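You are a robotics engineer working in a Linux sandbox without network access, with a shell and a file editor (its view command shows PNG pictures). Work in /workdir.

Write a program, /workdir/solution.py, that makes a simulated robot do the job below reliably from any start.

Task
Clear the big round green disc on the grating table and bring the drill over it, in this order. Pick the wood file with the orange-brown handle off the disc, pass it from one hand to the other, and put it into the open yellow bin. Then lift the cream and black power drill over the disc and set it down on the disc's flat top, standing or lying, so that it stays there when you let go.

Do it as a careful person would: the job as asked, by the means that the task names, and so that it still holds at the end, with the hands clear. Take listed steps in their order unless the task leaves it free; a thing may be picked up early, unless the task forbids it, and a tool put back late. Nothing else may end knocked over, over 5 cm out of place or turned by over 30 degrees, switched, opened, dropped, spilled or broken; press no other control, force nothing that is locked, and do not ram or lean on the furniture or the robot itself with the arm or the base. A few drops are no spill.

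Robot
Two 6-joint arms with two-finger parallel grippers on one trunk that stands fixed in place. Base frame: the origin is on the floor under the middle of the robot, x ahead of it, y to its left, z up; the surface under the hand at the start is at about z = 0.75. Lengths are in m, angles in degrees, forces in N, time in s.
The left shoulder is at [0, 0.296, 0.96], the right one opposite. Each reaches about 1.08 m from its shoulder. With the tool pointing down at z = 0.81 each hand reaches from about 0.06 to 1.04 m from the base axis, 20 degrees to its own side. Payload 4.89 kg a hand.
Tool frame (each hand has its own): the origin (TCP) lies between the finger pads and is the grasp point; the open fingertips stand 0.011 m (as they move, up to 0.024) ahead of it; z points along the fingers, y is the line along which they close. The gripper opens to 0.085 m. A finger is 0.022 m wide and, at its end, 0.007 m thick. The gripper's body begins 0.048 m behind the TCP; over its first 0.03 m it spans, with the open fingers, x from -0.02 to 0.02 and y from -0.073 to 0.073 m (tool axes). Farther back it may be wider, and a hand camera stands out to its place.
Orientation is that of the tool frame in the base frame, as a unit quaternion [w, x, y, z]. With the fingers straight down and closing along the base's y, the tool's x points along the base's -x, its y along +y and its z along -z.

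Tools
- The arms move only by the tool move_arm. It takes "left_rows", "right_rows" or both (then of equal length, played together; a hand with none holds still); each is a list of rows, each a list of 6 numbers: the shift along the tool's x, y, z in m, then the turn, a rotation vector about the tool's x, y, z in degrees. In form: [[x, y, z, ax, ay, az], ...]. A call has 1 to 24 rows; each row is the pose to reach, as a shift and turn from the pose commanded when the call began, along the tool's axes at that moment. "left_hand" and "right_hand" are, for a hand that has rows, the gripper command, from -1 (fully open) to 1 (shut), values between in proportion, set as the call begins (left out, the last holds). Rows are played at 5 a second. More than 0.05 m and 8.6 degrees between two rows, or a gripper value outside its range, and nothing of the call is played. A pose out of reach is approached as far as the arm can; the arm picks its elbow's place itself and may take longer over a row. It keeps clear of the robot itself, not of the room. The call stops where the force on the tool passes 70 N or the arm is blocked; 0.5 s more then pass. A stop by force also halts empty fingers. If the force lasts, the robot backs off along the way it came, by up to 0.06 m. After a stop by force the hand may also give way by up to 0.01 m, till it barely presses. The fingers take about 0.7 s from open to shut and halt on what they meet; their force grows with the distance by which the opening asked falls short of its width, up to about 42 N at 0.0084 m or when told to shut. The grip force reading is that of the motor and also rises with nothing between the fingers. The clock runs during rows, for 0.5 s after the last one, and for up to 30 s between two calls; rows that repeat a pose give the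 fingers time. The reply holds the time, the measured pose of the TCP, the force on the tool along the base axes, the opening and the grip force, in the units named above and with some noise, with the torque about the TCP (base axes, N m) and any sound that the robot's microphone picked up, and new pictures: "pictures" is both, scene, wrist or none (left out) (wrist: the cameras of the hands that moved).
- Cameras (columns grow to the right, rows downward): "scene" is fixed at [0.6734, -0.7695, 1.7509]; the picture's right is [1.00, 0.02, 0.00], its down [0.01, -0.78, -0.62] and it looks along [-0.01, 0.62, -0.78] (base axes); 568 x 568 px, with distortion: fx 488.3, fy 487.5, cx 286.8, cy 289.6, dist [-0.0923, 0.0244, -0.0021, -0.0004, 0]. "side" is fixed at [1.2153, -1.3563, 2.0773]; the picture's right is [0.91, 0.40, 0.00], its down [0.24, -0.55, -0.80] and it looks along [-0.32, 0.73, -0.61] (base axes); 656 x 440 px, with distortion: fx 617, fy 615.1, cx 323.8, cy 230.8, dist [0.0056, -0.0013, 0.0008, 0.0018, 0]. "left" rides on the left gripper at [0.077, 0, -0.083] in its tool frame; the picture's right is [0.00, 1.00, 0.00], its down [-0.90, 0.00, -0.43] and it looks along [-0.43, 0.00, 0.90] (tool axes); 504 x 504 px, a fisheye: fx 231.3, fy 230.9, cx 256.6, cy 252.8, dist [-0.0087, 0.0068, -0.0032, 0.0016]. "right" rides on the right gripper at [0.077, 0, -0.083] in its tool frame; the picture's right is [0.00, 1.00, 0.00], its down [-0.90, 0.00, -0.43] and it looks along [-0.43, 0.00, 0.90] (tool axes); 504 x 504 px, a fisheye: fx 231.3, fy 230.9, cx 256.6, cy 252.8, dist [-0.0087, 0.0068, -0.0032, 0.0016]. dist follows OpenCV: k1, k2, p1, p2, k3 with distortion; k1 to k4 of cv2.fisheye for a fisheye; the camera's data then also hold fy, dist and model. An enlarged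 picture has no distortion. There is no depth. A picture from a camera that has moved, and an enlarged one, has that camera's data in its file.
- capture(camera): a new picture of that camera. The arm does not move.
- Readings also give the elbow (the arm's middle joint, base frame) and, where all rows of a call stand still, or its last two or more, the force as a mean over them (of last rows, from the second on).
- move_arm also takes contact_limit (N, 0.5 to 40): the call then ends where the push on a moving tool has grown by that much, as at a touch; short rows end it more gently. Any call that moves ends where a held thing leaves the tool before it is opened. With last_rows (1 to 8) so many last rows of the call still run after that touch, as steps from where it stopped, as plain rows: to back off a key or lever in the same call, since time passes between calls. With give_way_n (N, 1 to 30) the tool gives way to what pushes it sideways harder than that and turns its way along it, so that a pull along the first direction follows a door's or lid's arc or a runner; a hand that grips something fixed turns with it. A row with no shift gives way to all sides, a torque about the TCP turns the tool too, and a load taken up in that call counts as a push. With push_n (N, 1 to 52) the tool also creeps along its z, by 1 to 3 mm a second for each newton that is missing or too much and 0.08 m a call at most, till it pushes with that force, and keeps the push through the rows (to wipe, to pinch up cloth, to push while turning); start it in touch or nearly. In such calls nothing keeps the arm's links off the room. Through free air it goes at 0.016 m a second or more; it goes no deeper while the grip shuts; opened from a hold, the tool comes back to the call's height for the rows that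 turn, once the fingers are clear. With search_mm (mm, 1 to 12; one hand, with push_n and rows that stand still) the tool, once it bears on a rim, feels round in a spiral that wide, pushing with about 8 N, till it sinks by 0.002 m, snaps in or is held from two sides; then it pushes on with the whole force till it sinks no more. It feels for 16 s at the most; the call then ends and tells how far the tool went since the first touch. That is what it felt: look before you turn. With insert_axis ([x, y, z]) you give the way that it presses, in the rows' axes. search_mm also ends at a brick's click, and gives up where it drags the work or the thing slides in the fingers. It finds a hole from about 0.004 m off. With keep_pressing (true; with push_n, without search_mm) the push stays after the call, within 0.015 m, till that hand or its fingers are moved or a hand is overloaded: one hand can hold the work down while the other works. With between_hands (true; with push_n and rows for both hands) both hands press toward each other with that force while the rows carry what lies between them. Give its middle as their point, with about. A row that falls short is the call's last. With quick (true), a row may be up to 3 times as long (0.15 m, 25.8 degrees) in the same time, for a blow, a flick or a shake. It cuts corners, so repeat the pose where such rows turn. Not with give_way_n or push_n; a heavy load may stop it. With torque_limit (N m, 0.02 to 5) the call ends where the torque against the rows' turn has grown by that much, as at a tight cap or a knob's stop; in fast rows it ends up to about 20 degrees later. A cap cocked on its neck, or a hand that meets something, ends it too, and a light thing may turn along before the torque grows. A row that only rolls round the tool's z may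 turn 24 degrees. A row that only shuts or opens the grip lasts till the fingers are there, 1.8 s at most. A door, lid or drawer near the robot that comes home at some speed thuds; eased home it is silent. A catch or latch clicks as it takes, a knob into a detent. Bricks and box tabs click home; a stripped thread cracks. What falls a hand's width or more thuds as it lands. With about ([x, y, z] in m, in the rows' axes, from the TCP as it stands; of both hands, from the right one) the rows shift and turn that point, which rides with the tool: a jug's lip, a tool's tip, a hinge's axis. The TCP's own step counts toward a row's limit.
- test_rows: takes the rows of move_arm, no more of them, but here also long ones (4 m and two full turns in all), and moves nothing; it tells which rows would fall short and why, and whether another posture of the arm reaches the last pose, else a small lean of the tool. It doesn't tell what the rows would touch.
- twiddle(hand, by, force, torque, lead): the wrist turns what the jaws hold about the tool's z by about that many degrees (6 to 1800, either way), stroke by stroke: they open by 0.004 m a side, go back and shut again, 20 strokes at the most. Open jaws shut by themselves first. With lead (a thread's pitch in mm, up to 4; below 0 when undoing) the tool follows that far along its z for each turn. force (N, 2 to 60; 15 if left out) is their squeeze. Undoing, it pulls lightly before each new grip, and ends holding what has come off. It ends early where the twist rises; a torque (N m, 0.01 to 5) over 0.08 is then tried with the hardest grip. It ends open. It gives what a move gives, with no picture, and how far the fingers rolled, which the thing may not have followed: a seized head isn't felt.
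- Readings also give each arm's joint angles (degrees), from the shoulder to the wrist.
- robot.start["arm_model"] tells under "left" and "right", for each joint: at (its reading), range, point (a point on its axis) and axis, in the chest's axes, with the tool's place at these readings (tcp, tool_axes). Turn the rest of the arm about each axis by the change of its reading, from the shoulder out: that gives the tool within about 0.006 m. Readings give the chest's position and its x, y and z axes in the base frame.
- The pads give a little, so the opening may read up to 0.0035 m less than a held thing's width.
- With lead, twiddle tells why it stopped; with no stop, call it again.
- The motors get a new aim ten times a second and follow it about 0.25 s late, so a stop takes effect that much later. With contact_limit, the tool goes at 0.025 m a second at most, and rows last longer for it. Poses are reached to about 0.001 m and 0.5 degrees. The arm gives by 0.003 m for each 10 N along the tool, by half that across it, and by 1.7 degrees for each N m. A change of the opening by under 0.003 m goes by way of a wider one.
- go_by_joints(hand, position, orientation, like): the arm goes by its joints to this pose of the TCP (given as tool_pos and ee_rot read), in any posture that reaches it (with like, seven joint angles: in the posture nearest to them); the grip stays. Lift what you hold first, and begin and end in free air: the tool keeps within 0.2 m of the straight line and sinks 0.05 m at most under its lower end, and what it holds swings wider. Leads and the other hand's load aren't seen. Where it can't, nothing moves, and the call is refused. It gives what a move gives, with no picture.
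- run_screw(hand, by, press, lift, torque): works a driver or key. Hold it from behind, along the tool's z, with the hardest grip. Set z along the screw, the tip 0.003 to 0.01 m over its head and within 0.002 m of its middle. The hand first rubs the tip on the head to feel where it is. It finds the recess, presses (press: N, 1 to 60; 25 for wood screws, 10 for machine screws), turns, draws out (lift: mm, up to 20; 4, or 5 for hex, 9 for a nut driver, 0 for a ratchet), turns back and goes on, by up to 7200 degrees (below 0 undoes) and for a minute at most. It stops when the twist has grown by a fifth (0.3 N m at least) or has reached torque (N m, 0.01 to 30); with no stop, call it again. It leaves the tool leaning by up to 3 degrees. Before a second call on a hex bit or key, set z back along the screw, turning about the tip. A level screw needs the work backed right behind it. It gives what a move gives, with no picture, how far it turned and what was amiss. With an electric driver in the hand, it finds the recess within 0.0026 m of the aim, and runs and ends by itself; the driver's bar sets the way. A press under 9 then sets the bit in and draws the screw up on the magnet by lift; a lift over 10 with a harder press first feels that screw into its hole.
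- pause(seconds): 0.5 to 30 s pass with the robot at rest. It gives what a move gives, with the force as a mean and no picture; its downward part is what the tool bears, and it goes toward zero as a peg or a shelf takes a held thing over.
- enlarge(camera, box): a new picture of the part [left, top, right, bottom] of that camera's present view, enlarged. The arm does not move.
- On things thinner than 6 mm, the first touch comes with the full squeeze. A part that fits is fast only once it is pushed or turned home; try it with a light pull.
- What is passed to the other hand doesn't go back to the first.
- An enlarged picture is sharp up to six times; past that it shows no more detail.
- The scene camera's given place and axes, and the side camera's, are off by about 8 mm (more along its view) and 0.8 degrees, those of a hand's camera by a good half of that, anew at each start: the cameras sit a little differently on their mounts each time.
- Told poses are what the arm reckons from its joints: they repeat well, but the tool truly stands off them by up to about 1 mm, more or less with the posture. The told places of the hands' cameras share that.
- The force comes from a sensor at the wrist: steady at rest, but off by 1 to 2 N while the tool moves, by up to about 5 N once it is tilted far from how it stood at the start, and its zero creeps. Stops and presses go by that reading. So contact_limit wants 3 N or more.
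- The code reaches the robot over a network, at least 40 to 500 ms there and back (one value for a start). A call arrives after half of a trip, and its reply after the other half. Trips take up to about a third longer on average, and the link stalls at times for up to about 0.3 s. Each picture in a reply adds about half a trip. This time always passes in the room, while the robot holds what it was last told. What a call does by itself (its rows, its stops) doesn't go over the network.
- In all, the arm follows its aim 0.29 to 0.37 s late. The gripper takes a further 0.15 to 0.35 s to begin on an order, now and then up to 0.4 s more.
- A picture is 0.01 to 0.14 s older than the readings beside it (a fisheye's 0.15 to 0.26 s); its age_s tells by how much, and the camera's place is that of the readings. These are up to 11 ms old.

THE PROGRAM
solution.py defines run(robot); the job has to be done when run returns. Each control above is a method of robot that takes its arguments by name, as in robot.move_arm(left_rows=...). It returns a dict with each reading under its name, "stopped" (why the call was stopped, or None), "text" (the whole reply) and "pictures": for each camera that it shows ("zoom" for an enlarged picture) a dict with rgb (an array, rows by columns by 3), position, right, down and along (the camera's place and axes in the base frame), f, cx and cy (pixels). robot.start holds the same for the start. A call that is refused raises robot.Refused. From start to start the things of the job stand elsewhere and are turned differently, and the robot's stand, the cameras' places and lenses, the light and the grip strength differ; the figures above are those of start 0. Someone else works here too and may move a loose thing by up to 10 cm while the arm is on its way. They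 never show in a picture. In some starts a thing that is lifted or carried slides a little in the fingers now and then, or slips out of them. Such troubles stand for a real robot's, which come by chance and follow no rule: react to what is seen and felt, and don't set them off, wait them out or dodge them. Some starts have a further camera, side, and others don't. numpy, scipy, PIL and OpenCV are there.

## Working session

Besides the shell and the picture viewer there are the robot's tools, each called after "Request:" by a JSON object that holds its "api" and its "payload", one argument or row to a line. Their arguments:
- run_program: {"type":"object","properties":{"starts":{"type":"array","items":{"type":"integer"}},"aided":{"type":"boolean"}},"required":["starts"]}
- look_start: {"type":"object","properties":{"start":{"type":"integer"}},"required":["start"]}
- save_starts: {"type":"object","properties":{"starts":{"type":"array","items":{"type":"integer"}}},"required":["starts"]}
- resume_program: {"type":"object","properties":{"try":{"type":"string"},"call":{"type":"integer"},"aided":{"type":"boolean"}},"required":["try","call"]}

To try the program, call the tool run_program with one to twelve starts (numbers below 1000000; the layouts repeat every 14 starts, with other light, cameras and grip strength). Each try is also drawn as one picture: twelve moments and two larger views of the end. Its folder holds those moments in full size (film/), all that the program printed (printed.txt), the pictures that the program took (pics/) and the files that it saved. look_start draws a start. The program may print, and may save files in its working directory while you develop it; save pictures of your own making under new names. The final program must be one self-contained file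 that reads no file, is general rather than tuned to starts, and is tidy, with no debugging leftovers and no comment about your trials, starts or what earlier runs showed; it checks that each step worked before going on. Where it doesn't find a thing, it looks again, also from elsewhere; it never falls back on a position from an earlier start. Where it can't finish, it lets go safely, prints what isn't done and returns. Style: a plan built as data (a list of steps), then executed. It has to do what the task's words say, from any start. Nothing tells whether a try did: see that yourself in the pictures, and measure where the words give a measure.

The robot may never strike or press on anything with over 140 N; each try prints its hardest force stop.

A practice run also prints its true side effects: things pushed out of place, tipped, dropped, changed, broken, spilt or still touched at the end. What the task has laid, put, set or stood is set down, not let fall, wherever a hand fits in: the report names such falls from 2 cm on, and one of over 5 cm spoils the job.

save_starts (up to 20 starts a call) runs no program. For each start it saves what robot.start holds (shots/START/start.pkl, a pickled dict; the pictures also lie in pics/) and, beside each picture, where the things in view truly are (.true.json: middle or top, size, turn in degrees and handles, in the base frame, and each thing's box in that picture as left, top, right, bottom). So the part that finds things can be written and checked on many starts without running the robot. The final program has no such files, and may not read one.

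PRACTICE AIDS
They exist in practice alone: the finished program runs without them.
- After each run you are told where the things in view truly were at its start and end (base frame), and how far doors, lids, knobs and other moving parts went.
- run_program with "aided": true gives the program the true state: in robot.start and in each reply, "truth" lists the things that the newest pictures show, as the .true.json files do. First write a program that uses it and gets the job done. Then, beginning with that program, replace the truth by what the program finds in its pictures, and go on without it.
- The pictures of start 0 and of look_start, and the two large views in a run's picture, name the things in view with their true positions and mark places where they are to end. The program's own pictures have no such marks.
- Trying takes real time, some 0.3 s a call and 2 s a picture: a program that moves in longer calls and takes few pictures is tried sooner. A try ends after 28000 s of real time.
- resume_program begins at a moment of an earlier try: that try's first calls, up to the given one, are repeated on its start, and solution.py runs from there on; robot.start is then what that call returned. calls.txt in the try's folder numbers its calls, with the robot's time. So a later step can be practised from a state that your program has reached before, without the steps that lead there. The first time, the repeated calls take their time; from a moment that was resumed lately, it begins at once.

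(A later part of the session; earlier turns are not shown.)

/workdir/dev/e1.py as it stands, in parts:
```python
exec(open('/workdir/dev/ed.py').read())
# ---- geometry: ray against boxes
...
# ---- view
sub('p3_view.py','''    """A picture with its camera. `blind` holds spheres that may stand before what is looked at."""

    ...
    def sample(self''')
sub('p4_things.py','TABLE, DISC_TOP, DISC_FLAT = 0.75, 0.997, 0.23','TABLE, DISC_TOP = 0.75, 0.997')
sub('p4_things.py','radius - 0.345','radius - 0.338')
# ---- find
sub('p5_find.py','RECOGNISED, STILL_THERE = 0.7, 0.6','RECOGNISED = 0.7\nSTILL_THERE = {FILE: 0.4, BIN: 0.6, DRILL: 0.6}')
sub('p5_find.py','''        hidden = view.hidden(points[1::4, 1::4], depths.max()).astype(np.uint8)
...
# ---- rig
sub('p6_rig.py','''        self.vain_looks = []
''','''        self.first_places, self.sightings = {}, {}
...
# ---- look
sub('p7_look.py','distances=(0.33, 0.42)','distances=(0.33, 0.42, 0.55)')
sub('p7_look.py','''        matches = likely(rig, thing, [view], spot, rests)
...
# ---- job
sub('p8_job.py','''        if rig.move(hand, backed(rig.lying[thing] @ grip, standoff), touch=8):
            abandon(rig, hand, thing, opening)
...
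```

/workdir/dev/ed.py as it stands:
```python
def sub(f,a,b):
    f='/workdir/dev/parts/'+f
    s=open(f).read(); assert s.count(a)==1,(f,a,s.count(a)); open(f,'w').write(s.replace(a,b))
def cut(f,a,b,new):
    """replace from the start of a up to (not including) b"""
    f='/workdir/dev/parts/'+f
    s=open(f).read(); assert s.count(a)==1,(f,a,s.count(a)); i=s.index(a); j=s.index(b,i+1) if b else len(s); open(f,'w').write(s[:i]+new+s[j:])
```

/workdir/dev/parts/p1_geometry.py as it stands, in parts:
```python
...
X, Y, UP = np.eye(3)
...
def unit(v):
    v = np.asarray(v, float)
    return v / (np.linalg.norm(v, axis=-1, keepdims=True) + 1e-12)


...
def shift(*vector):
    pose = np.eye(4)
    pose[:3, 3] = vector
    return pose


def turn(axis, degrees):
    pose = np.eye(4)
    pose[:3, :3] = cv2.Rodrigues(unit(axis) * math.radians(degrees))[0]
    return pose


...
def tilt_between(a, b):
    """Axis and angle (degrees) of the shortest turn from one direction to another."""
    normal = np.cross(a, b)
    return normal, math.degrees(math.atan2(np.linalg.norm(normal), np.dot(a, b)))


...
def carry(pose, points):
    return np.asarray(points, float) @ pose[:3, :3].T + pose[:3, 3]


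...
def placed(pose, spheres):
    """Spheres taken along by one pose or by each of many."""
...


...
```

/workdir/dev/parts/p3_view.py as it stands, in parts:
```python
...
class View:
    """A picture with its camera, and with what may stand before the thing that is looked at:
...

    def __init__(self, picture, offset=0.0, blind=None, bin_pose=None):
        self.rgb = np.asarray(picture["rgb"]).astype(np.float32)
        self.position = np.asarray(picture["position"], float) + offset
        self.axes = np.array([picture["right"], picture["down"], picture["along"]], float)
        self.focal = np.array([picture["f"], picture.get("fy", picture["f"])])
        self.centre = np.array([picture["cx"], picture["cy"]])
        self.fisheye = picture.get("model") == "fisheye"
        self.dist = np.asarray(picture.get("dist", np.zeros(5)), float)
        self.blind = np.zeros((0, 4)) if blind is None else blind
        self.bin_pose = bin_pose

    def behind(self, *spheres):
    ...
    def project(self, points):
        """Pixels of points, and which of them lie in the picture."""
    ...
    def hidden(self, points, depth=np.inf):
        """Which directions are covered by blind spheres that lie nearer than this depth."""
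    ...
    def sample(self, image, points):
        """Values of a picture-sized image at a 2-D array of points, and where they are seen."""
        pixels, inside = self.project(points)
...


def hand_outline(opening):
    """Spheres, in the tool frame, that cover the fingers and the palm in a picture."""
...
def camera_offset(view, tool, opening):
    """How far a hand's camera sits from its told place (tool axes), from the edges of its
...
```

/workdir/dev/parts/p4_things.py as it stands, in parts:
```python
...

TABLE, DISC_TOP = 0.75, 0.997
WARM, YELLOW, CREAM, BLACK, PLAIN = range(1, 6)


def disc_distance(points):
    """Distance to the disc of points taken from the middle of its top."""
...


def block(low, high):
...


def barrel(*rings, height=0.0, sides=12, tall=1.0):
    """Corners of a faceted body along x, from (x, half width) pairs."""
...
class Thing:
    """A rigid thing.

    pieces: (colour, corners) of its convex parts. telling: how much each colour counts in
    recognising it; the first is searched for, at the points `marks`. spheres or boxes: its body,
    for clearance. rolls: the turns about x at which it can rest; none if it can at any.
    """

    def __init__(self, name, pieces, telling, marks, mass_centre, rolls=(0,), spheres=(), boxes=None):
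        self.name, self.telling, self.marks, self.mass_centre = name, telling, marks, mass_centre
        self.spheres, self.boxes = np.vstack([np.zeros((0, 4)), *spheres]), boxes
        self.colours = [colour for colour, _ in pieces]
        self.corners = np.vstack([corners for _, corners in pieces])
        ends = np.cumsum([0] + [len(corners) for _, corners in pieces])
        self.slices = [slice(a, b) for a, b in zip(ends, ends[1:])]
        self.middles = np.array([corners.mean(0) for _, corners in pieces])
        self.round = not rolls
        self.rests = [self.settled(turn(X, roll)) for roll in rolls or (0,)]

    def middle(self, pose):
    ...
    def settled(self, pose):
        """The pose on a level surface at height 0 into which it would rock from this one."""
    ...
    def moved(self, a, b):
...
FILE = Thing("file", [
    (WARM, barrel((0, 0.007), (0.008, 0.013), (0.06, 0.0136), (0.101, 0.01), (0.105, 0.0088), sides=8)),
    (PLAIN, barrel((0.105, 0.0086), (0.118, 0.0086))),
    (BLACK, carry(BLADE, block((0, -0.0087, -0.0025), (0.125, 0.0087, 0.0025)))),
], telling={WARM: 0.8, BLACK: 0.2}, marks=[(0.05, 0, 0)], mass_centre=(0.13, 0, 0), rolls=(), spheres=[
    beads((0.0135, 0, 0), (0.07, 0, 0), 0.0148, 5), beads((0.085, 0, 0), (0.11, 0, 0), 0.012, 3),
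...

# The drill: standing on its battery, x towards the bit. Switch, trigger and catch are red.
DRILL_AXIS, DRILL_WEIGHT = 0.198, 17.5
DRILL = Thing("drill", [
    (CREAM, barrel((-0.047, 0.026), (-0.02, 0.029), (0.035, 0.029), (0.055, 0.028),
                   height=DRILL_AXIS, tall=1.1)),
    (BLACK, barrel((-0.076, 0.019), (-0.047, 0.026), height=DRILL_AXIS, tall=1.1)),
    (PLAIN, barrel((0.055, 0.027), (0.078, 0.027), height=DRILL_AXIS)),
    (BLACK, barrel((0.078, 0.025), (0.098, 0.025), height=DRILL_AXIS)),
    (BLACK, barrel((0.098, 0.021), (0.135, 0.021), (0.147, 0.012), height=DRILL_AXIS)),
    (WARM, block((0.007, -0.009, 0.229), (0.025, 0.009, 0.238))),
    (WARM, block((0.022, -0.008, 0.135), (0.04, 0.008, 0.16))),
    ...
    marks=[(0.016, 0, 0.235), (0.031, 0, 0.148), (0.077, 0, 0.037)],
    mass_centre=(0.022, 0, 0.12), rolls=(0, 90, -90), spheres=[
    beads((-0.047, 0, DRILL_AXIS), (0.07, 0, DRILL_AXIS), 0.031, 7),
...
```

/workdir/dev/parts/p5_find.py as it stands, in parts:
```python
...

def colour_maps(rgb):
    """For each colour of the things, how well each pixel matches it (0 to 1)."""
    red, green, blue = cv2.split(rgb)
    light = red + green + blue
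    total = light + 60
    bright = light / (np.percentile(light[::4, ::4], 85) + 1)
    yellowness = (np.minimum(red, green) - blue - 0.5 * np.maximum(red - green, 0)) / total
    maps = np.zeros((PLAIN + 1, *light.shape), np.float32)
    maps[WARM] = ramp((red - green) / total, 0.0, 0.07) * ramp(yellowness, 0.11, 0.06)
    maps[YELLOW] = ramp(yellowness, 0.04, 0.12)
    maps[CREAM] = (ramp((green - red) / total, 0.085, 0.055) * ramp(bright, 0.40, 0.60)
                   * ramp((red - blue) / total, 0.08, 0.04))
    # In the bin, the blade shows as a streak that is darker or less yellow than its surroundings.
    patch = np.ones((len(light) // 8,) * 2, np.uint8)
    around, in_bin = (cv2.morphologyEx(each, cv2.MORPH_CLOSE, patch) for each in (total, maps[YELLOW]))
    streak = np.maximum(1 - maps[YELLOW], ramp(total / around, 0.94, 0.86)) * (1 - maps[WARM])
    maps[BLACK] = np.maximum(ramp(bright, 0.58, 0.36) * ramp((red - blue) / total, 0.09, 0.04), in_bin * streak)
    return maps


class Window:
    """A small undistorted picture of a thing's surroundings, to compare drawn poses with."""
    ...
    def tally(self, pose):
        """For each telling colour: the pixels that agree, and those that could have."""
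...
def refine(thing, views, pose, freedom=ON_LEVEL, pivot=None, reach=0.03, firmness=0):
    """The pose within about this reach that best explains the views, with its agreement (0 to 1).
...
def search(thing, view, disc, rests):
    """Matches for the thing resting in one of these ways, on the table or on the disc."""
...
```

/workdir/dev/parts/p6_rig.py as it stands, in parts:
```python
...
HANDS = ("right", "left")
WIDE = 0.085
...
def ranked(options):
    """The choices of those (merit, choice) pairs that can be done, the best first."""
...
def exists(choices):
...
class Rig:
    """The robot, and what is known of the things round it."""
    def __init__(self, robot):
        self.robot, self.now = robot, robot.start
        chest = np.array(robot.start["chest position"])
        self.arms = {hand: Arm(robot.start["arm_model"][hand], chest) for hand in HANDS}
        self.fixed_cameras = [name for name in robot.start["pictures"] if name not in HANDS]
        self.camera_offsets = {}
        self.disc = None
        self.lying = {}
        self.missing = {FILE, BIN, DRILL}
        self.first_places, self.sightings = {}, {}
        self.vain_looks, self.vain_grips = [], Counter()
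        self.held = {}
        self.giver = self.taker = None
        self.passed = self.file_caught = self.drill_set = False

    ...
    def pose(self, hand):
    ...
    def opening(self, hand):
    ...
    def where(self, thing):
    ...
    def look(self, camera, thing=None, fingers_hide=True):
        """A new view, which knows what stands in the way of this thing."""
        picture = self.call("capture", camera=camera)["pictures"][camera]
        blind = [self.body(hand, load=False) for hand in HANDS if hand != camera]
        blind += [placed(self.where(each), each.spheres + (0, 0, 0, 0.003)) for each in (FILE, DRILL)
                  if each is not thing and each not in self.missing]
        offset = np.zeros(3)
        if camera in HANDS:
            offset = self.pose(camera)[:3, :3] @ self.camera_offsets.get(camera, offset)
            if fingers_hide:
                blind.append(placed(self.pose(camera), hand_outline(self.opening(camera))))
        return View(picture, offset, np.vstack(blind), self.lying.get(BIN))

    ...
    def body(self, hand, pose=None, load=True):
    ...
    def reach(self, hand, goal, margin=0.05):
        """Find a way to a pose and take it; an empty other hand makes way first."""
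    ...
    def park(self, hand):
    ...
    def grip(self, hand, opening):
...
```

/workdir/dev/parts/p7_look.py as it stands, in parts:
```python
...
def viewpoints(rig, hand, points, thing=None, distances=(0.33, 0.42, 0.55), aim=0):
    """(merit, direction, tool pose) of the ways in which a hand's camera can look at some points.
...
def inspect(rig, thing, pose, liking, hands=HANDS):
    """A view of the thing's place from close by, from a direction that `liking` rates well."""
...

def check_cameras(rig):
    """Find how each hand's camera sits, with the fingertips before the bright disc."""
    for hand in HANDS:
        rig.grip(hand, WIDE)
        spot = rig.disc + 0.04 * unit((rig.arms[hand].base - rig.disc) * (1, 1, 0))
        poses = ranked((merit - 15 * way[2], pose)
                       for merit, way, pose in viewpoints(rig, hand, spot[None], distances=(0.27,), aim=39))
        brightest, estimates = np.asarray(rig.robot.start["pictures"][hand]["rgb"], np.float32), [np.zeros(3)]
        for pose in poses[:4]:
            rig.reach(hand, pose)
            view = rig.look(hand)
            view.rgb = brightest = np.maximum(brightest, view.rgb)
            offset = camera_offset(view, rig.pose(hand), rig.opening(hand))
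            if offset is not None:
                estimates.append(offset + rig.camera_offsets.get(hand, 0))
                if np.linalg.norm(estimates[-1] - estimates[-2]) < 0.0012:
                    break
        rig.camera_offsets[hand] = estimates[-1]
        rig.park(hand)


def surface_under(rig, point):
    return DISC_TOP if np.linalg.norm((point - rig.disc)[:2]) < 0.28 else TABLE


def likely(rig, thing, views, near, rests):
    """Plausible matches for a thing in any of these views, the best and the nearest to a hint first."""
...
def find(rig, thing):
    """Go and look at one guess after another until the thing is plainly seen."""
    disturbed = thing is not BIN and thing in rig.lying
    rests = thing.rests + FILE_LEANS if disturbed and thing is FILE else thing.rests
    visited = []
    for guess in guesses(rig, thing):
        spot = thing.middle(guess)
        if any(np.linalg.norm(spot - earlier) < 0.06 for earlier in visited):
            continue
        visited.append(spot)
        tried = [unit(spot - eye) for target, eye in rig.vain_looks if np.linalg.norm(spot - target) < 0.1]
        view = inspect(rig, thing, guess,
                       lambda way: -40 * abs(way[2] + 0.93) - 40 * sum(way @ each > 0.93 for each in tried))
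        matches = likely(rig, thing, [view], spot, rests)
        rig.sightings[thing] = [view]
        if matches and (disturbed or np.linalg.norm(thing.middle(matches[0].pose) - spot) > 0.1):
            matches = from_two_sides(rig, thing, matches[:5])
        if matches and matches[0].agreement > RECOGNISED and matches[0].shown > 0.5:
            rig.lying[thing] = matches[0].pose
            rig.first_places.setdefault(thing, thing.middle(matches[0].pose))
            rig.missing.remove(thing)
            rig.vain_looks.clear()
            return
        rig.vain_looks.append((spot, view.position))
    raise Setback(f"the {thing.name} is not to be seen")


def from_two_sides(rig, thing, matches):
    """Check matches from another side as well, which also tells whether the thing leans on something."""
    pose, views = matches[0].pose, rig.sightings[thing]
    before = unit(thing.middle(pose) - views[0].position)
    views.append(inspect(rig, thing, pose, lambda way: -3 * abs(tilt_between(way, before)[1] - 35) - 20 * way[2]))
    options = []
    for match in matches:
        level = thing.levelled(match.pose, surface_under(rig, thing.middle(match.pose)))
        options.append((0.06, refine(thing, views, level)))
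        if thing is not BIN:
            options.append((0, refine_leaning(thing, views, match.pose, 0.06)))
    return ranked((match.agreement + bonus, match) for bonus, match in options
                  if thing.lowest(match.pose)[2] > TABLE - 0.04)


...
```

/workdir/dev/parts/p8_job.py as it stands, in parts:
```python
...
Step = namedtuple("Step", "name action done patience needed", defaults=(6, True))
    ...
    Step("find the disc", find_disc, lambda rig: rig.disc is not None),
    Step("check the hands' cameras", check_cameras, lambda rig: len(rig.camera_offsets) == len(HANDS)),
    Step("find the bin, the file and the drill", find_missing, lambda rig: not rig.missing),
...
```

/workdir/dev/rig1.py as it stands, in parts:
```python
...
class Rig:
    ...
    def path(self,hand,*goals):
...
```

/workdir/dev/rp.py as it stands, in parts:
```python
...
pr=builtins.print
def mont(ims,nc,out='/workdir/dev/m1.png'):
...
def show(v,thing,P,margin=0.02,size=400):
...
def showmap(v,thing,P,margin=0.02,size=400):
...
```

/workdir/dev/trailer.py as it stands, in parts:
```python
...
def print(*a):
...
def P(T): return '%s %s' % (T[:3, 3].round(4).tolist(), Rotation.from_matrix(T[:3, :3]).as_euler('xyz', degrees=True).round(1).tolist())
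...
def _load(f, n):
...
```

```bash
cd /workdir/dev; cat > ds.py <<'E'
exec(open('/workdir/dev/rp.py').read())
import re
def truth(i):
    T={}
    for f in glob.glob('/workdir/shots/%d/pics/*.true.json'%(i%14)): T.update({t['name']:t for t in json.load(open(f))['things']})
    t=T['wood file']; F=shift(*t['centre'][:2],DISC_TOP)@turn(UP,t['yaw'])@shift(-0.1225,0,0)@FILE.rests[0]
    g=lambda n: shift(*T[n]['centre'][:2],0.75)@turn(UP,T[n]['yaw'])
    return np.array(T['green disc top']['top']),F,g('parts bin'),g('power drill')
def views(run):
    """(call, camera, view, reading) with the arms as blind spheres"""
    recs=_load('/workdir/runs/%s/rec.pkl'%run,9999)
    class R: start=recs[0][2]
    rig=Rig(R); log=open('/workdir/runs/%s/log.txt'%run).read()
    offs=[(int(a),np.array(b.split(),float)/1000) for a,b in re.findall(r'\[(\d+) \d+\]  offset \[([^\]]*)\]',log)]
    for n,o in offs:
        for c in recs[n][2]['pictures']: rig.camera_offsets[c]=o
    for i,(n,kw,r) in enumerate(recs):
        rig.now={**rig.now,**r}
        for c,p in (r.get('pictures') or {}).items():
            blind=[rig.body(h,load=False) for h in HANDS if h!=c]; off=np.zeros(3)
            if c in HANDS:
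                off=rig.pose(c)[:3,:3]@rig.camera_offsets.get(c,off); blind.append(placed(rig.pose(c),hand_outline(rig.opening(c))))
            v=View(p,off,np.vstack(blind)); v.tool=rig.pose(c) if c in HANDS else None; v.picture=p
            yield i,c,v
RUNS=sorted(os.path.basename(d) for d in glob.glob('/workdir/runs/0*') if os.path.exists(d+'/rec.pkl') and os.path.basename(d)>='011')
E
cat > t6.py <<'E'
exec(open('/workdir/dev/ds.py').read())
g=np.arange(-0.2,0.2,0.01); G=np.dstack([*np.meshgrid(g,g),np.zeros((40,40))]); ins=np.linalg.norm(G,axis=2)<0.2
for run in RUNS:
    disc,F,B,D=truth(int(run.split('start')[1])); o={}; gw={}; cr={}
    for i,c,v in views(run):
        if i>75: break
        if i==0: a=v.rgb[v.rgb.sum(2)>15].mean(0); gw[c]=a[[0,2]]/a[1]
        pts=G+disc; rgb,seen=v.sample(v.rgb,pts); ok=seen&ins&~v.hidden(pts)
        if ok.sum()>600 and v.position[2]>1.15: m=np.median(rgb[ok],0); o.setdefault(c,[]).append(m[[0,2]]/m[1])
        pts=carry(D,np.dstack([*np.meshgrid(np.linspace(-0.035,-0.005,6),np.linspace(-0.01,0.01,5)),np.full((5,6),0.229)]))
        rgb,seen=v.sample(v.rgb,pts)
        if c in HANDS and (seen&~v.hidden(pts)).all() and np.linalg.norm(v.position-pts[0,0])<0.36 and c not in cr: m=np.median(rgb.reshape(-1,3),0); cr[c]=m[[0,2]]/m[1]
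    pr(run[4:],*['%s d%.2f,%.2f±%.0f,%.0f g%.2f,%.2f %s|'%(c[0],*np.median(o[c],0),*100*np.std(o[c],0),*gw[c],'c%.2f,%.2f'%tuple(cr[c]) if c in cr else '          ') for c in ('right','left','scene') if c in o])
E
python3 t6.py
```

```text
start28 r d0.83,1.00±0,0 g0.84,0.96 c0.89,0.95| l d0.84,0.99±1,0 g0.85,0.95 c0.89,0.95| s d0.81,1.03±0,0 g0.86,0.99           |
start29 r d0.80,1.04±1,0 g0.81,1.00 c0.86,0.98| l d0.82,1.02±1,0 g0.82,0.97 c0.91,0.96| s d0.81,1.02±0,0 g0.83,0.98           |
start30 r d0.83,0.98±0,0 g0.83,0.95 c0.86,0.95| l d0.81,1.00±0,1 g0.81,0.98 c0.88,0.96| s d0.79,1.02±0,0 g0.82,0.98           |
start31 r d0.84,0.99±0,0 g0.85,0.96           | l d0.82,0.97±1,0 g0.82,0.93 c0.90,0.92| s d0.79,1.01±0,0 g0.83,0.98           |
start32 r d0.82,1.00±1,0 g0.83,0.97 c0.86,0.96| l d0.84,1.01±3,0 g0.81,0.97 c0.87,0.96| s d0.80,1.02±0,0 g0.89,0.99           |
start33 r d0.79,1.05±0,0 g0.80,1.01 c0.84,1.01| l d0.80,1.04±4,0 g0.79,1.00 c0.89,0.99| s d0.81,1.02±0,0 g0.83,0.98           |
start34 r d0.82,0.98±0,0 g0.81,0.95           | l d0.86,0.99±6,0 g0.82,0.95 c0.91,0.94| s d0.85,0.96±0,0 g0.89,0.93           |
start35 r d0.80,1.04±0,0 g0.80,1.00 c0.86,1.00| l d0.84,1.01±2,0 g0.84,0.97 c0.92,0.97| s d0.80,1.07±0,0 g0.89,1.03           |
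start36 r d0.81,1.00±1,0 g0.85,0.97 c0.93,0.95| l d0.90,0.98±6,0 g0.86,0.96           | s d0.80,1.01±0,0 g0.86,0.97           |
start37 r d0.83,1.02±1,0 g0.80,0.98 c0.88,0.98| l d0.81,1.07±1,0 g0.80,1.03 c0.88,1.02| s d0.84,1.00±0,0 g0.86,0.97           |
start38 r d0.84,0.99±0,0 g0.84,0.95 c0.92,0.95| l d0.87,0.97±3,0 g0.86,0.93 c0.93,0.93| s d0.81,1.00±0,0 g0.85,0.95           |
start39 r d0.83,1.00±1,0 g0.84,0.96 c0.91,0.95| l d0.86,0.96±2,0 g0.84,0.93 c0.93,0.91| s d0.81,0.97±0,0 g0.85,0.94           |
start41 r d0.83,1.01±1,0 g0.84,0.98           | l d0.87,1.01±5,0 g0.83,0.97 c0.93,0.95| s d0.84,0.98±0,0 g0.90,0.95           |
start31 r d0.84,0.99±0,0 g0.85,0.96 c0.88,0.94| l d0.83,0.97±1,0 g0.82,0.93 c0.90,0.91| s d0.79,1.01±0,0 g0.83,0.98           |
start36 r d0.81,1.00±1,0 g0.85,0.97 c0.89,0.96| l d0.93,0.99±8,0 g0.86,0.96 c0.95,0.94| s d0.80,1.01±0,0 g0.86,0.97           |
start42 r d0.83,0.97±0,0 g0.86,0.93 c0.93,0.92| l d0.80,0.98±5,2 g0.82,0.92 c0.90,0.93| s d0.84,0.94±0,0 g0.93,0.92           |
start45 r d0.79,1.04±0,0 g0.83,1.00           | l d0.80,1.05±0,0 g0.79,1.00 c0.86,1.00| s d0.79,1.04±0,0 g0.83,0.99           |
start46 r d0.82,1.00±1,0 g0.86,0.95           | l d0.83,1.01±3,0 g0.84,0.95 c0.90,0.95| s d0.87,0.97±0,0 g0.89,0.92           |
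start49 r d0.78,1.08±0,0 g0.80,1.04           | l d0.82,1.06±2,0 g0.82,1.03 c0.88,1.02| s d0.82,1.05±0,0 g0.87,1.00           |
start53 r d0.83,0.96±0,0 g0.84,0.93           | l d0.87,0.96±3,0 g0.85,0.93 c0.95,0.92| s d0.81,0.97±0,0 g0.84,0.93           |
start55 r d0.80,1.01±0,0 g0.80,0.98           | l d0.81,1.02±1,0 g0.83,1.00           | s d0.82,0.99±0,0 g0.86,0.96           |
start55 r d0.80,1.02±1,0 g0.80,0.98           | l d0.85,1.02±7,0 g0.83,1.00 c0.92,0.97| s d0.82,0.99±0,0 g0.86,0.96           |
start56 r d0.85,0.96±0,0 g0.87,0.93           | l d0.89,0.93±18,6 g0.90,0.89 c0.96,0.88| s d0.86,0.94±0,0 g0.92,0.90           |
start57 r d0.81,1.05±1,0 g0.83,1.01           | l d0.83,1.06±15,5 g0.83,1.01 c0.89,1.01| s d0.81,1.05±0,0 g0.83,1.01           |
start58 r d0.86,1.01±1,0 g0.87,0.96           | l d0.99,0.93±1,0 g1.01,0.90 c1.08,0.89| s d0.82,1.03±0,0 g0.87,0.99           |
start59 r d0.80,1.03±1,0 g0.80,1.00 c0.82,0.99| l d0.82,1.03±2,0 g0.80,1.00 c0.87,0.99| s d0.82,1.02±0,0 g0.82,0.98           |
start62 r d0.82,0.97±0,0 g0.83,0.91           | l d0.79,0.99±1,0 g0.79,0.92 c0.88,0.93| s d0.79,0.98±0,0 g0.81,0.92           |
start63 r d0.80,1.01±1,0 g0.80,0.97           | l d0.83,0.99±2,1 g0.81,0.95 c0.91,0.94| s d0.81,0.98±0,0 g0.85,0.94           |
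start69 r d0.77,1.03±1,0 g0.79,1.01 c0.86,0.99| l d0.80,1.08±1,0 g0.76,1.07 c0.86,1.04| s d0.80,0.99±1,0 g0.88,0.94           |
```

```bash
cd /workdir/dev; cat > e2.py <<'E'
exec(open('/workdir/dev/ed.py').read())
sub('p3_view.py','''    def __init__(self, picture, offset=0.0, blind=None, bin_pose=None):
        self.rgb = np.asarray(picture["rgb"]).astype(np.float32)''','''    def __init__(self, picture, offset, gains, blind, bin_pose):
        self.rgb = (np.asarray(picture["rgb"]) * gains).astype(np.float32)''')
sub('p3_view.py','''        self.blind = np.zeros((0, 4)) if blind is None else blind
        self.bin_pose = bin_pose
''','''        self.blind, self.bin_pose = blind, bin_pose
''')
sub('p4_things.py','TABLE, DISC_TOP = 0.75, 0.997\n','TABLE, DISC_TOP = 0.75, 0.997\nDISC_COLOUR = np.array([0.82, 1.0, 1.01])\n')
sub('p5_find.py','''def colour_maps(''','''def colour_gains(view, disc):
    """Factors for red, green and blue that take out a colour cast, as the disc's top shows it."""
    span = np.linspace(-0.15, 0.15, 30)
    points = disc + np.dstack([*np.meshgrid(span, span), np.zeros((30, 30))])
    rgb, inside = view.sample(view.rgb, points)
    seen = inside & ~view.hidden(points)
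    gains = DISC_COLOUR / np.median(rgb[seen], 0) if seen.mean() > 0.25 else np.ones(3)
    return gains / gains.mean()


def colour_maps(''')
sub('p6_rig.py','''        self.camera_offsets = {}
''','''        self.camera_offsets, self.colour_gains = {}, {}
''')
sub('p6_rig.py','View(picture, offset, np.vstack(blind)','View(picture, offset, self.colour_gains.get(camera, 1.0), np.vstack(blind)')
cut('p7_look.py','def check_cameras','def surface_under','''def check_hand_camera(rig, hand):
    """Find how a hand's camera sits and how it shows colours, with the fingertips before the disc."""
    rig.grip(hand, WIDE)
    spot = rig.disc + 0.04 * unit((rig.arms[hand].base - rig.disc) * (1, 1, 0))
    poses = ranked((merit - 15 * way[2], pose)
                   for merit, way, pose in viewpoints(rig, hand, spot[None], distances=(0.27,), aim=39))
    brightest, estimates = np.asarray(rig.robot.start["pictures"][hand]["rgb"], np.float32), [np.zeros(3)]
    gains = np.ones(3)
    for pose in poses[:4]:
        rig.reach(hand, pose)
        view = rig.look(hand)
        gains = colour_gains(view, rig.disc)
        view.rgb = brightest = np.maximum(brightest, view.rgb)
        offset = camera_offset(view, rig.pose(hand), rig.opening(hand))
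        if offset is not None:
            estimates.append(offset)
            if np.linalg.norm(estimates[-1] - estimates[-2]) < 0.0012:
                break
    rig.park(hand)
    rig.camera_offsets[hand], rig.colour_gains[hand] = estimates[-1], gains


def check_cameras(rig):
    for camera in (*HANDS, *rig.fixed_cameras):
        if camera in HANDS and camera not in rig.colour_gains:
            check_hand_camera(rig, camera)
        elif camera not in rig.colour_gains:
            rig.colour_gains[camera] = colour_gains(rig.look(camera), rig.disc)


''')
sub('p8_job.py','''Step("check the hands' cameras", check_cameras, lambda rig: len(rig.camera_offsets) == len(HANDS)),''','''Step("check the cameras", check_cameras, lambda rig: set(rig.colour_gains) == {*HANDS, *rig.fixed_cameras}),''')
# things: rests given as turns
sub('p4_things.py','''for clearance. rolls: the turns about x at which it can rest; none if it can at any.''','''for clearance. rests: roughly how it is turned when at rest; none if it rests at any roll about x.''')
sub('p4_things.py','rolls=(0,), spheres','rests=(np.eye(4),), spheres')
sub('p4_things.py','''        self.round = not rolls
        self.rests = [self.settled(turn(X, roll)) for roll in rolls or (0,)]''','''        self.round = not rests
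        self.rests = [self.settled(rest) for rest in rests or [np.eye(4)]]''')
sub('p4_things.py','rolls=(), spheres','rests=(), spheres')
sub('p4_things.py','mass_centre=(0.022, 0, 0.12), rolls=(0, 90, -90), spheres=[','mass_centre=(0.022, 0, 0.12), rests=(np.eye(4), turn(X, 90), turn(X, -90), turn(Y, 53)), spheres=[')
sub('p4_things.py','''    (WARM, block((0.007''','''    (PLAIN, barrel((0.147, 0.003), (0.218, 0.003), height=DRILL_AXIS, sides=4)),
    (WARM, block((0.007''')
sub('p4_things.py','''# The drill: standing on its battery, x towards the bit. Switch, trigger and catch are red.
DRILL_AXIS, DRILL_WEIGHT = 0.198, 17.5''','''# The drill: standing on its battery, x towards the bit. Switch, trigger and catch are red.
# It can also lie on either side, or be tipped forward over its toe onto the bit.
DRILL_AXIS, DRILL_TOE, DRILL_WEIGHT = 0.198, (0.075, 0, 0), 17.5''')
E
python3 e2.py; python3 - <<'E'
s=open('/workdir/dev/ds.py').read()
s=s.replace("v=View(p,off,np.vstack(blind))","v=View(p,off,1.0,np.vstack(blind),None)")
s+='''
def balanced(run):
    disc=truth(int(run.split('start')[1]))[0]; vs=list(views(run)); G={}
    log=open('/workdir/runs/%s/log.txt'%run).read(); last=max(int(a) for a in re.findall(r'\\[(\\d+) \\d+\\]  offset',log))
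    for i,c,v in vs:
        if (c in HANDS and 0<i<=last) or (c not in HANDS and i>last and c not in G): G[c]=colour_gains(v,disc)
    for i,c,v in vs: v.rgb=(v.rgb*G.get(c,1)).astype(np.float32)
    return vs,G,log
'''
open('/workdir/dev/ds.py','w').write(s)
E
cat > t7.py <<'E'
exec(open('/workdir/dev/ds.py').read())
out=[]
def shares(v,m):
    t=Window(v,DRILL,m.pose,0.02,380).tally(m.pose); return t[:,0]/(t[:,1]+4),t[:,1]
runs=[r for r in RUNS if r[:3] in('012','015','014') ][int(sys.argv[1])::2]
for run in runs:
    disc,F,B,D=truth(int(run.split('start')[1])); vs,G,log=balanced(run)
    if 'make room' in log: continue
    end=int((re.findall(r'\[(\d+) \d+\]  recheck drill agr [\d.]+ shown [\d.]+ moved [\d.]+ \[[^\]]*\] [^\n]*\n(?![^\n]*recheck)',log) or [70])[0])
    end=min(end,80); k=0
    for i,c,v in vs:
        if i<14 or i>end: continue
        v.bin_pose=B
        if v.project(DRILL.middle(D))[1]:
            m=refine(DRILL,[v],D)
            if m.shown>0.5 and disc_distance(np.linspace(v.position,carry(D,(0,0,0.03)),60)-disc).min()>0: out.append((run,i,c,1,np.linalg.norm(v.position-DRILL.middle(D)),m.agreement,m.shown,*shares(v,m),DRILL.moved(m.pose,D)))
        if (i<36 or 'start58' in run) and k<9:
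            k+=1
            for m in search(DRILL,v,disc,DRILL.rests):
                if m.agreement>0.5 and m.shown>0.25 and DRILL.moved(m.pose,D)>0.12: out.append((run,i,c,0,np.linalg.norm(v.position-DRILL.middle(m.pose)),m.agreement,m.shown,*shares(v,m),np.linalg.norm(DRILL.middle(m.pose)-DRILL.middle(D))))
pickle.dump(out,open('st%s.pkl'%sys.argv[1],'wb'))
E
python3 -c "
exec(open('/workdir/dev/rp.py').read())
for r in DRILL.rests: pr(P(r))"; time (python3 t7.py 0 & python3 t7.py 1; wait)
```

```text
[0.0, 0.0, 0.0] [0.0, 0.0, 0.0]
[0.0, 0.0, 0.0395] [92.9, 0.0, 0.0]
[0.0, 0.0, 0.0395] [-92.9, 0.0, -0.0]
[0.0, 0.0, 0.0605] [0.0, 53.7, 0.0]Traceback (most recent call last):
  File "/workdir/dev/t7.py", line 7, in <module>
    disc,F,B,D=truth(int(run.split('start')[1])); vs,G,log=balanced(run)
                                                           ~~~~~~~~^^^^^
  File "<string>", line 29, in balanced
ValueError: max() iterable argument is empty

real	2m47.722s
user	5m17.922s
sys	0m3.522s
```

```bash
cd /workdir/dev; ls st*.pkl; for r in ../runs/01[245]*; do grep -q " offset" $r/log.txt || { echo $r; head -5 $r/log.txt; }; done; ls ../runs
```

```text
st0.pkl
../runs/014_start55
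[0 0] STEP find the disc
[4 4]   ok cpu 1.3 disc [ 0.708 -0.296  0.997]
[4 4] STEP check the hands' cameras
[4 4] ## Setback in 'check the hands' cameras': the right hand has no clear way
[4 4] STEP check the hands' cameras
002_start13
003_start13
004_start13
005_start0
006_start0
006_start1
007_start10
007_start11
007_start12
007_start13
007_start2
007_start3
007_start4
007_start5
007_start6
007_start7
007_start8
007_start9
008_start0
009_start0
010_start0
011_start28
012_start29
012_start30
012_start31
012_start32
012_start33
012_start34
012_start35
012_start36
012_start37
012_start38
012_start39
012_start41
013_start31
013_start36
014_start42
014_start45
014_start46
014_start49
014_start53
014_start55
015_start55
015_start56
015_start57
015_start58
015_start59
015_start62
015_start63
015_start69
```

```bash
cd /workdir/dev; sed -i "s/and os.path.basename(d)>='011')/and os.path.basename(d)>='011' and '014_start55' not in d)/" ds.py; time (python3 t7.py 0 & python3 t7.py 1; wait); cat > t8.py <<'E'
import pickle,numpy as np,matplotlib
matplotlib.use('Agg'); import matplotlib.pyplot as plt
o=pickle.load(open('st0.pkl','rb'))+pickle.load(open('st1.pkl','rb'))
S=np.array([x[7] for x in o]); lab=np.array([x[3] for x in o]); d=np.array([x[4] for x in o]); sh=np.array([x[6] for x in o]); hand=np.array([x[2] in('left','right') for x in o])
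w=np.array([.3,.45,.25]); A=S@w; Gm=np.exp(np.log(S+1e-3)@w); Mn=S.min(1)
f,ax=plt.subplots(1,3,figsize=(15,5))
for a,v,n in zip(ax,(A,Gm,Mn),('mean','geo','min')):
    a.scatter(d[lab==0],v[lab==0],s=6,c='r'); a.scatter(d[lab==1],v[lab==1],s=8,c=np.where(hand[lab==1],'g','b')); a.set_title(n); a.grid()
plt.tight_layout(); plt.savefig('m1.png',dpi=90)
for i in np.argsort(-Gm*(lab==0))[:10]: x=o[i]; print('F',x[0],x[1],x[2],'%.2f %.2f sh %.2f'%(x[4],Gm[i],x[6]),x[7].round(2),x[8].round(),round(x[9],2))
for i in np.argsort(Gm+(lab==0)+(d>0.6))[:10]: x=o[i]; print('T',x[0],x[1],x[2],'%.2f %.2f sh %.2f'%(x[4],Gm[i],x[6]),x[7].round(2),x[8].round(),round(x[9],3))
E
python3 t8.py
```

```text
real	3m11.440s
user	6m0.228s
sys	0m4.640s
Traceback (most recent call last):
  File "/workdir/dev/t8.py", line 1, in <module>
    import pickle,numpy as np,matplotlib
ModuleNotFoundError: No module named 'matplotlib'
```

```bash
cd /workdir/dev; cat > t8.py <<'E'
import pickle,numpy as np
o=pickle.load(open('st0.pkl','rb'))+pickle.load(open('st1.pkl','rb'))
S=np.array([x[7] for x in o]); lab=np.array([x[3] for x in o]); d=np.array([x[4] for x in o]); sh=np.array([x[6] for x in o]); hand=np.array([x[2] in('left','right') for x in o])
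w=np.array([.3,.45,.25]); A=S@w; Gm=np.exp(np.log(S+1e-3)@w); Mn=S.min(1)
for v,n in ((A,'mean'),(Gm,'geo'),(Mn,'min')):
    for nm,s in (('near',d<0.6),('far',d>=0.6)):
        print(n,nm,'true',(s&(lab==1)).sum(),np.percentile(v[s&(lab==1)],[0,2,10,50]).round(2),'false',(s&(lab==0)).sum(),np.percentile(v[s&(lab==0)],[50,90,98,100]).round(2))
for i in np.argsort(-Gm*(lab==0))[:10]: x=o[i]; print('F',x[0],x[1],x[2],'%.2f %.2f sh %.2f'%(x[4],Gm[i],x[6]),x[7].round(2),x[8].round(),round(x[9],2))
for i in np.argsort(Gm+(lab==0)+(d>0.6))[:10]: x=o[i]; print('T',x[0],x[1],x[2],'%.2f %.2f sh %.2f'%(x[4],Gm[i],x[6]),x[7].round(2),x[8].round(),round(x[9],3))
E
python3 t8.py
```

```text
mean near true 98 [0.6  0.67 0.78 0.84] false 185 [0.61 0.75 0.81 0.85]
mean far true 85 [0.46 0.49 0.52 0.7 ] false 412 [0.58 0.68 0.73 0.78]
geo near true 98 [0.58 0.67 0.75 0.84] false 185 [0.55 0.74 0.81 0.84]
geo far true 85 [0.43 0.44 0.51 0.7 ] false 412 [0.55 0.67 0.73 0.77]
min near true 98 [0.3  0.35 0.58 0.74] false 185 [0.3  0.6  0.67 0.73]
min far true 85 [0.17 0.2  0.39 0.55] false 412 [0.38 0.55 0.65 0.75]
F 012_start32 21 left 0.41 0.84 sh 1.00 [0.97 0.86 0.66] [ 239. 3004. 1890.] 0.11
F 012_start30 23 left 0.37 0.83 sh 1.00 [0.77 0.95 0.71] [ 316. 4017. 2326.] 0.01
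F 012_start41 21 left 0.37 0.82 sh 1.00 [0.76 0.91 0.73] [ 316. 3792. 2243.] 0.01
F 012_start41 21 left 0.42 0.81 sh 1.00 [0.92 0.87 0.61] [ 218. 2809. 1711.] 0.12
F 012_start32 21 left 0.36 0.81 sh 1.00 [0.81 0.87 0.7 ] [ 350. 4122. 2314.] 0.01
F 012_start38 21 left 0.36 0.80 sh 1.00 [0.79 0.94 0.6 ] [ 331. 4337. 2572.] 0.01
F 012_start30 23 left 0.42 0.79 sh 1.00 [0.93 0.81 0.6 ] [ 221. 2998. 1823.] 0.12
F 012_start39 21 left 0.38 0.77 sh 1.00 [0.79 0.82 0.68] [ 296. 4089. 2592.] 0.01
F 015_start62 14 left 0.94 0.77 sh 0.35 [0.75 0.79 0.76] [ 26. 160. 315.] 0.09
F 012_start38 21 left 0.42 0.77 sh 1.00 [0.95 0.79 0.56] [ 226. 3157. 2008.] 0.12
T 012_start41 63 left 0.32 0.58 sh 0.64 [0.7  0.69 0.33] [ 190. 5110. 4117.] 0.022
T 014_start53 35 right 0.48 0.67 sh 0.69 [0.57 0.75 0.65] [ 156. 2039. 2226.] 0.014
T 012_start39 26 right 0.48 0.67 sh 0.80 [0.56 0.76 0.64] [ 215. 2298. 1973.] 0.013
T 012_start38 51 left 0.50 0.68 sh 0.86 [0.77 0.97 0.3 ] [ 260. 1879. 1747.] 0.018
T 012_start34 80 left 0.34 0.68 sh 0.59 [0.67 0.99 0.35] [ 470. 2127. 4957.] 0.016
T 012_start32 61 left 0.41 0.73 sh 0.56 [0.88 0.96 0.36] [ 258. 1400. 2954.] 0.023
T 012_start32 60 left 0.41 0.74 sh 0.56 [0.88 0.96 0.37] [ 258. 1403. 2964.] 0.02
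T 012_start37 50 left 0.51 0.74 sh 0.68 [0.85 0.95 0.4 ] [ 181. 1167. 1901.] 0.01
T 012_start39 61 left 0.43 0.75 sh 0.65 [0.68 0.93 0.56] [ 322. 1499. 3675.] 0.011
T 014_start45 66 left 0.48 0.75 sh 0.92 [0.64 0.85 0.74] [ 373. 2497. 2506.] 0.012
```

```bash
cd /workdir/dev; cat >> t8.py <<'E'
print()
e=np.array([x[9] for x in o]); s=(lab==0)&(e>0.2)
for v,n in ((A,'mean'),(Gm,'geo')):
  print(n,np.percentile(v[s&(d<0.6)],[50,90,98,100]).round(2),np.percentile(v[s&(d>=0.6)],[50,90,98,100]).round(2))
for i in np.argsort(-A*s)[:14]: x=o[i]; print('F',x[0],x[1],x[2],'%.2f mean %.2f geo %.2f sh %.2f'%(x[4],A[i],Gm[i],x[6]),x[7].round(2),x[8].round(),round(x[9],2))
print([(x[1],x[2],round(x[4],2),round(x[5],2)) for x in o if x[0]=='015_start58' and x[3]==1])
E
python3 t8.py | tail -17
```

```text
mean [0.6  0.69 0.73 0.77] [0.58 0.66 0.69 0.78]
geo [0.5  0.68 0.71 0.76] [0.53 0.63 0.68 0.77]
F 012_start36 20 right 0.98 mean 0.78 geo 0.77 sh 0.35 [0.73 0.95 0.55] [ 15. 198. 380.] 0.23
F 012_start32 32 right 0.22 mean 0.77 geo 0.76 sh 0.48 [0.76 0.86 0.6 ] [1872. 7942. 1296.] 0.45
F 012_start39 26 right 0.16 mean 0.75 geo 0.75 sh 0.30 [0.7  0.85 0.64] [ 838. 1579. 1250.] 0.43
F 012_start30 18 left 0.77 mean 0.75 geo 0.74 sh 0.47 [0.72 0.85 0.59] [  43.  157. 1156.] 0.23
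F 012_start34 19 right 0.25 mean 0.73 geo 0.72 sh 0.97 [0.64 0.88 0.57] [ 1004. 10258.  4557.] 0.56
F 012_start41 32 right 0.25 mean 0.72 geo 0.71 sh 1.00 [0.62 0.9  0.53] [ 1006. 10777.  5326.] 0.51
F 012_start35 24 right 0.25 mean 0.72 geo 0.71 sh 1.00 [0.6  0.86 0.6 ] [ 1002. 10408.  5374.] 0.5
F 012_start29 22 right 0.26 mean 0.71 geo 0.68 sh 0.98 [0.65 0.91 0.42] [ 881. 9062. 3970.] 0.57
F 012_start35 24 right 0.21 mean 0.71 geo 0.68 sh 0.83 [0.42 0.9  0.71] [ 2159. 17665.  2781.] 0.54
F 012_start34 27 right 0.25 mean 0.71 geo 0.70 sh 1.00 [0.62 0.84 0.58] [  962. 10849.  5142.] 0.5
F 012_start36 20 right 1.03 mean 0.70 geo 0.61 sh 0.33 [0.76 0.93 0.22] [ 20. 156. 224.] 0.3
F 012_start36 25 right 0.25 mean 0.70 geo 0.69 sh 0.97 [0.64 0.85 0.5 ] [  939. 11166.  5692.] 0.46
F 012_start32 24 right 0.24 mean 0.70 geo 0.68 sh 1.00 [0.58 0.88 0.53] [ 1113. 11569.  5463.] 0.47
F 015_start69 18 right 0.67 mean 0.70 geo 0.70 sh 0.36 [0.64 0.68 0.79] [ 72. 244.  32.] 0.38
[]
```

```bash
cd /workdir/dev; cat > e3.py <<'E'
exec(open('/workdir/dev/ed.py').read())
sub('p7_look.py','''        if matches and (disturbed or np.linalg.norm(thing.middle(matches[0].pose) - spot) > 0.1):''','''        if matches and (disturbed or thing is DRILL or np.linalg.norm(thing.middle(matches[0].pose) - spot) > 0.1):''')
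sub('p7_look.py','''    before = unit(thing.middle(pose) - views[0].position)
    views.append(inspect(rig, thing, pose, lambda way: -3 * abs(tilt_between(way, before)[1] - 35) - 20 * way[2]))
''','''    before, across = unit(thing.middle(pose) - views[0].position), unit(np.cross(UP, pose[:3, 0]))
    views.append(inspect(rig, thing, pose,
                         lambda way: 30 * abs(way @ across) - 20 * way[2] - 2 * abs(tilt_between(way, before)[1] - 40)))
''')
E
python3 e3.py; cat > t9.py <<'E'
exec(open('/workdir/dev/ds.py').read())
class R: pass
def rep(v,disc,D):
    R.disc=disc; L0=globals()['_log']; globals()['_log']=io.StringIO(); ms=likely(R,DRILL,[v],None,DRILL.rests); globals()['_log']=L0
    return ' '.join('%.2f/%d'%(m.agreement,1000*DRILL.moved(m.pose,D)) for m in ms[:3])
run=sys.argv[1]
disc,F,B,D=truth(int(run.split('start')[1])); vs,G,log=balanced(run); pr(run,{k:v.round(2).tolist() for k,v in G.items()})
lo,hi=14,46
if len(sys.argv)>2:
    lo=int(re.findall(r'\[(\d+) \d+\]   DROP',log)[0]); hi=lo+40
    x,y,z,yaw=map(float,re.findall(r'NOT found drill .* truth \[([-\d.]+), ([-\d.]+), ([-\d.]+)\] ([-\d.]+)',log)[-1])
    D=turn(UP,yaw)@DRILL.rests[3]; D=shift(*((x,y,0)-carry(D,(0,0,0.138))*(1,1,0)+UP*TABLE))@D
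ims=[]
for i,c,v in vs:
    if lo<=i<=hi and v.project(DRILL.middle(D))[1]:
        v.bin_pose=B; m=refine(DRILL,[v],D); pr(i,c,'d%.2f true %.2f/%.2f %d |'%(np.linalg.norm(v.position-DRILL.middle(D)),m.agreement,m.shown,1000*DRILL.moved(m.pose,D)),rep(v,disc,D))
        if c in HANDS and len(ims)<6 and m.shown>0.5: ims.append((show(v,DRILL,m.pose,size=300),showmap(v,DRILL,m.pose,size=300)))
mont([a for a,b in ims]+[b for a,b in ims],len(ims),'/workdir/dev/m_%s.png'%run)
E
(python3 t9.py 015_start58 > a.txt & python3 t9.py 015_start56 d > b.txt; wait); cat a.txt b.txt; python3 -c "
import cv2,numpy as np
cv2.imwrite('m1.png',np.vstack([cv2.imread('m_015_start58.png'),cv2.imread('m_015_start56.png')]))"
```

```text
015_start58 {'right': [0.97, 1.02, 1.01], 'left': [0.86, 1.03, 1.11], 'scene': [1.01, 1.01, 0.99], 'side': [1.0, 1.01, 0.99]}
16 scene d1.47 true 0.68/1.00 36 | 0.67/39 0.67/39 0.67/33
17 side d2.03 true 0.34/0.04 149 | 0.61/773
18 right d0.89 true 0.69/0.50 49 | 
19 left d0.82 true 0.83/0.20 6 | 0.70/264 0.57/378 0.74/95
21 left d0.51 true 0.84/0.89 15 | 0.84/13 0.84/14 0.84/13
22 scene d1.47 true 0.68/1.00 39 | 0.68/37 0.67/38 0.67/37
23 side d2.03 true 0.19/0.04 168 | 0.60/566 0.58/556
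24 right d0.89 true 0.69/0.50 45 | 
25 left d0.51 true 0.84/0.89 15 | 0.85/13 0.85/14 0.84/17
27 left d0.36 true 0.86/1.00 4 | 0.86/3 0.83/238 0.81/406
29 right d0.76 true 0.72/1.00 25 | 0.73/24 0.73/28 0.57/442
31 right d0.75 true 0.78/1.00 19 | 0.78/20 0.78/18 0.67/264
33 left d0.60 true 0.87/1.00 5 | 0.86/5 0.86/5 0.76/405
35 left d0.50 true 0.82/1.00 3 | 0.83/3 0.81/4 0.81/4
37 left d0.73 true 0.72/0.85 20 | 0.69/261 0.73/24 0.72/15
39 left d0.68 true 0.85/1.00 3 | 0.85/2 0.85/3 0.79/278
41 right d0.59 true 0.76/1.00 20 | 0.76/23 0.76/21 0.59/288
43 left d0.36 true 0.87/1.00 4 | 0.86/5 0.86/240 0.82/406
45 right d1.01 true 0.63/0.94 88 | 0.56/537 0.65/691 0.65/689
015_start56 {'right': [0.96, 1.0, 1.04], 'left': [0.93, 0.99, 1.08], 'scene': [0.94, 0.99, 1.06], 'side': [0.97, 0.99, 1.04]}
99 right d0.35 true 0.52/0.51 8 | 0.58/219
101 right d0.45 true 0.46/0.40 7 | 0.51/11
102 scene d1.17 true 0.65/1.00 19 | 0.64/42
103 side d1.91 true 0.63/1.00 54 | 0.63/54 0.51/323 0.53/548
104 right d0.45 true 0.51/0.40 8 | 0.51/8
105 left d0.73 true 0.82/0.99 4 | 0.82/4 0.82/4 0.73/310
107 right d0.32 true 0.79/1.00 2 | 0.79/2
109 right d0.46 true 0.68/0.73 10 | 0.69/9 0.70/352
111 left d0.41 true 0.83/1.00 2 | 0.84/2 0.83/2
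115 right d0.68 true 0.65/1.00 11 | 0.65/10 0.65/13 0.60/291
117 left d0.36 true 0.87/1.00 3 | 0.87/3
119 left d0.35 true 0.84/1.00 5 | 0.84/5
123 left d0.43 true 0.80/1.00 7 | 0.81/6 0.81/5 0.71/311
127 left d0.53 true 0.84/1.00 4 | 0.84/4 0.84/4 0.52/720
129 left d0.43 true 0.84/1.00 4 | 0.84/3
```

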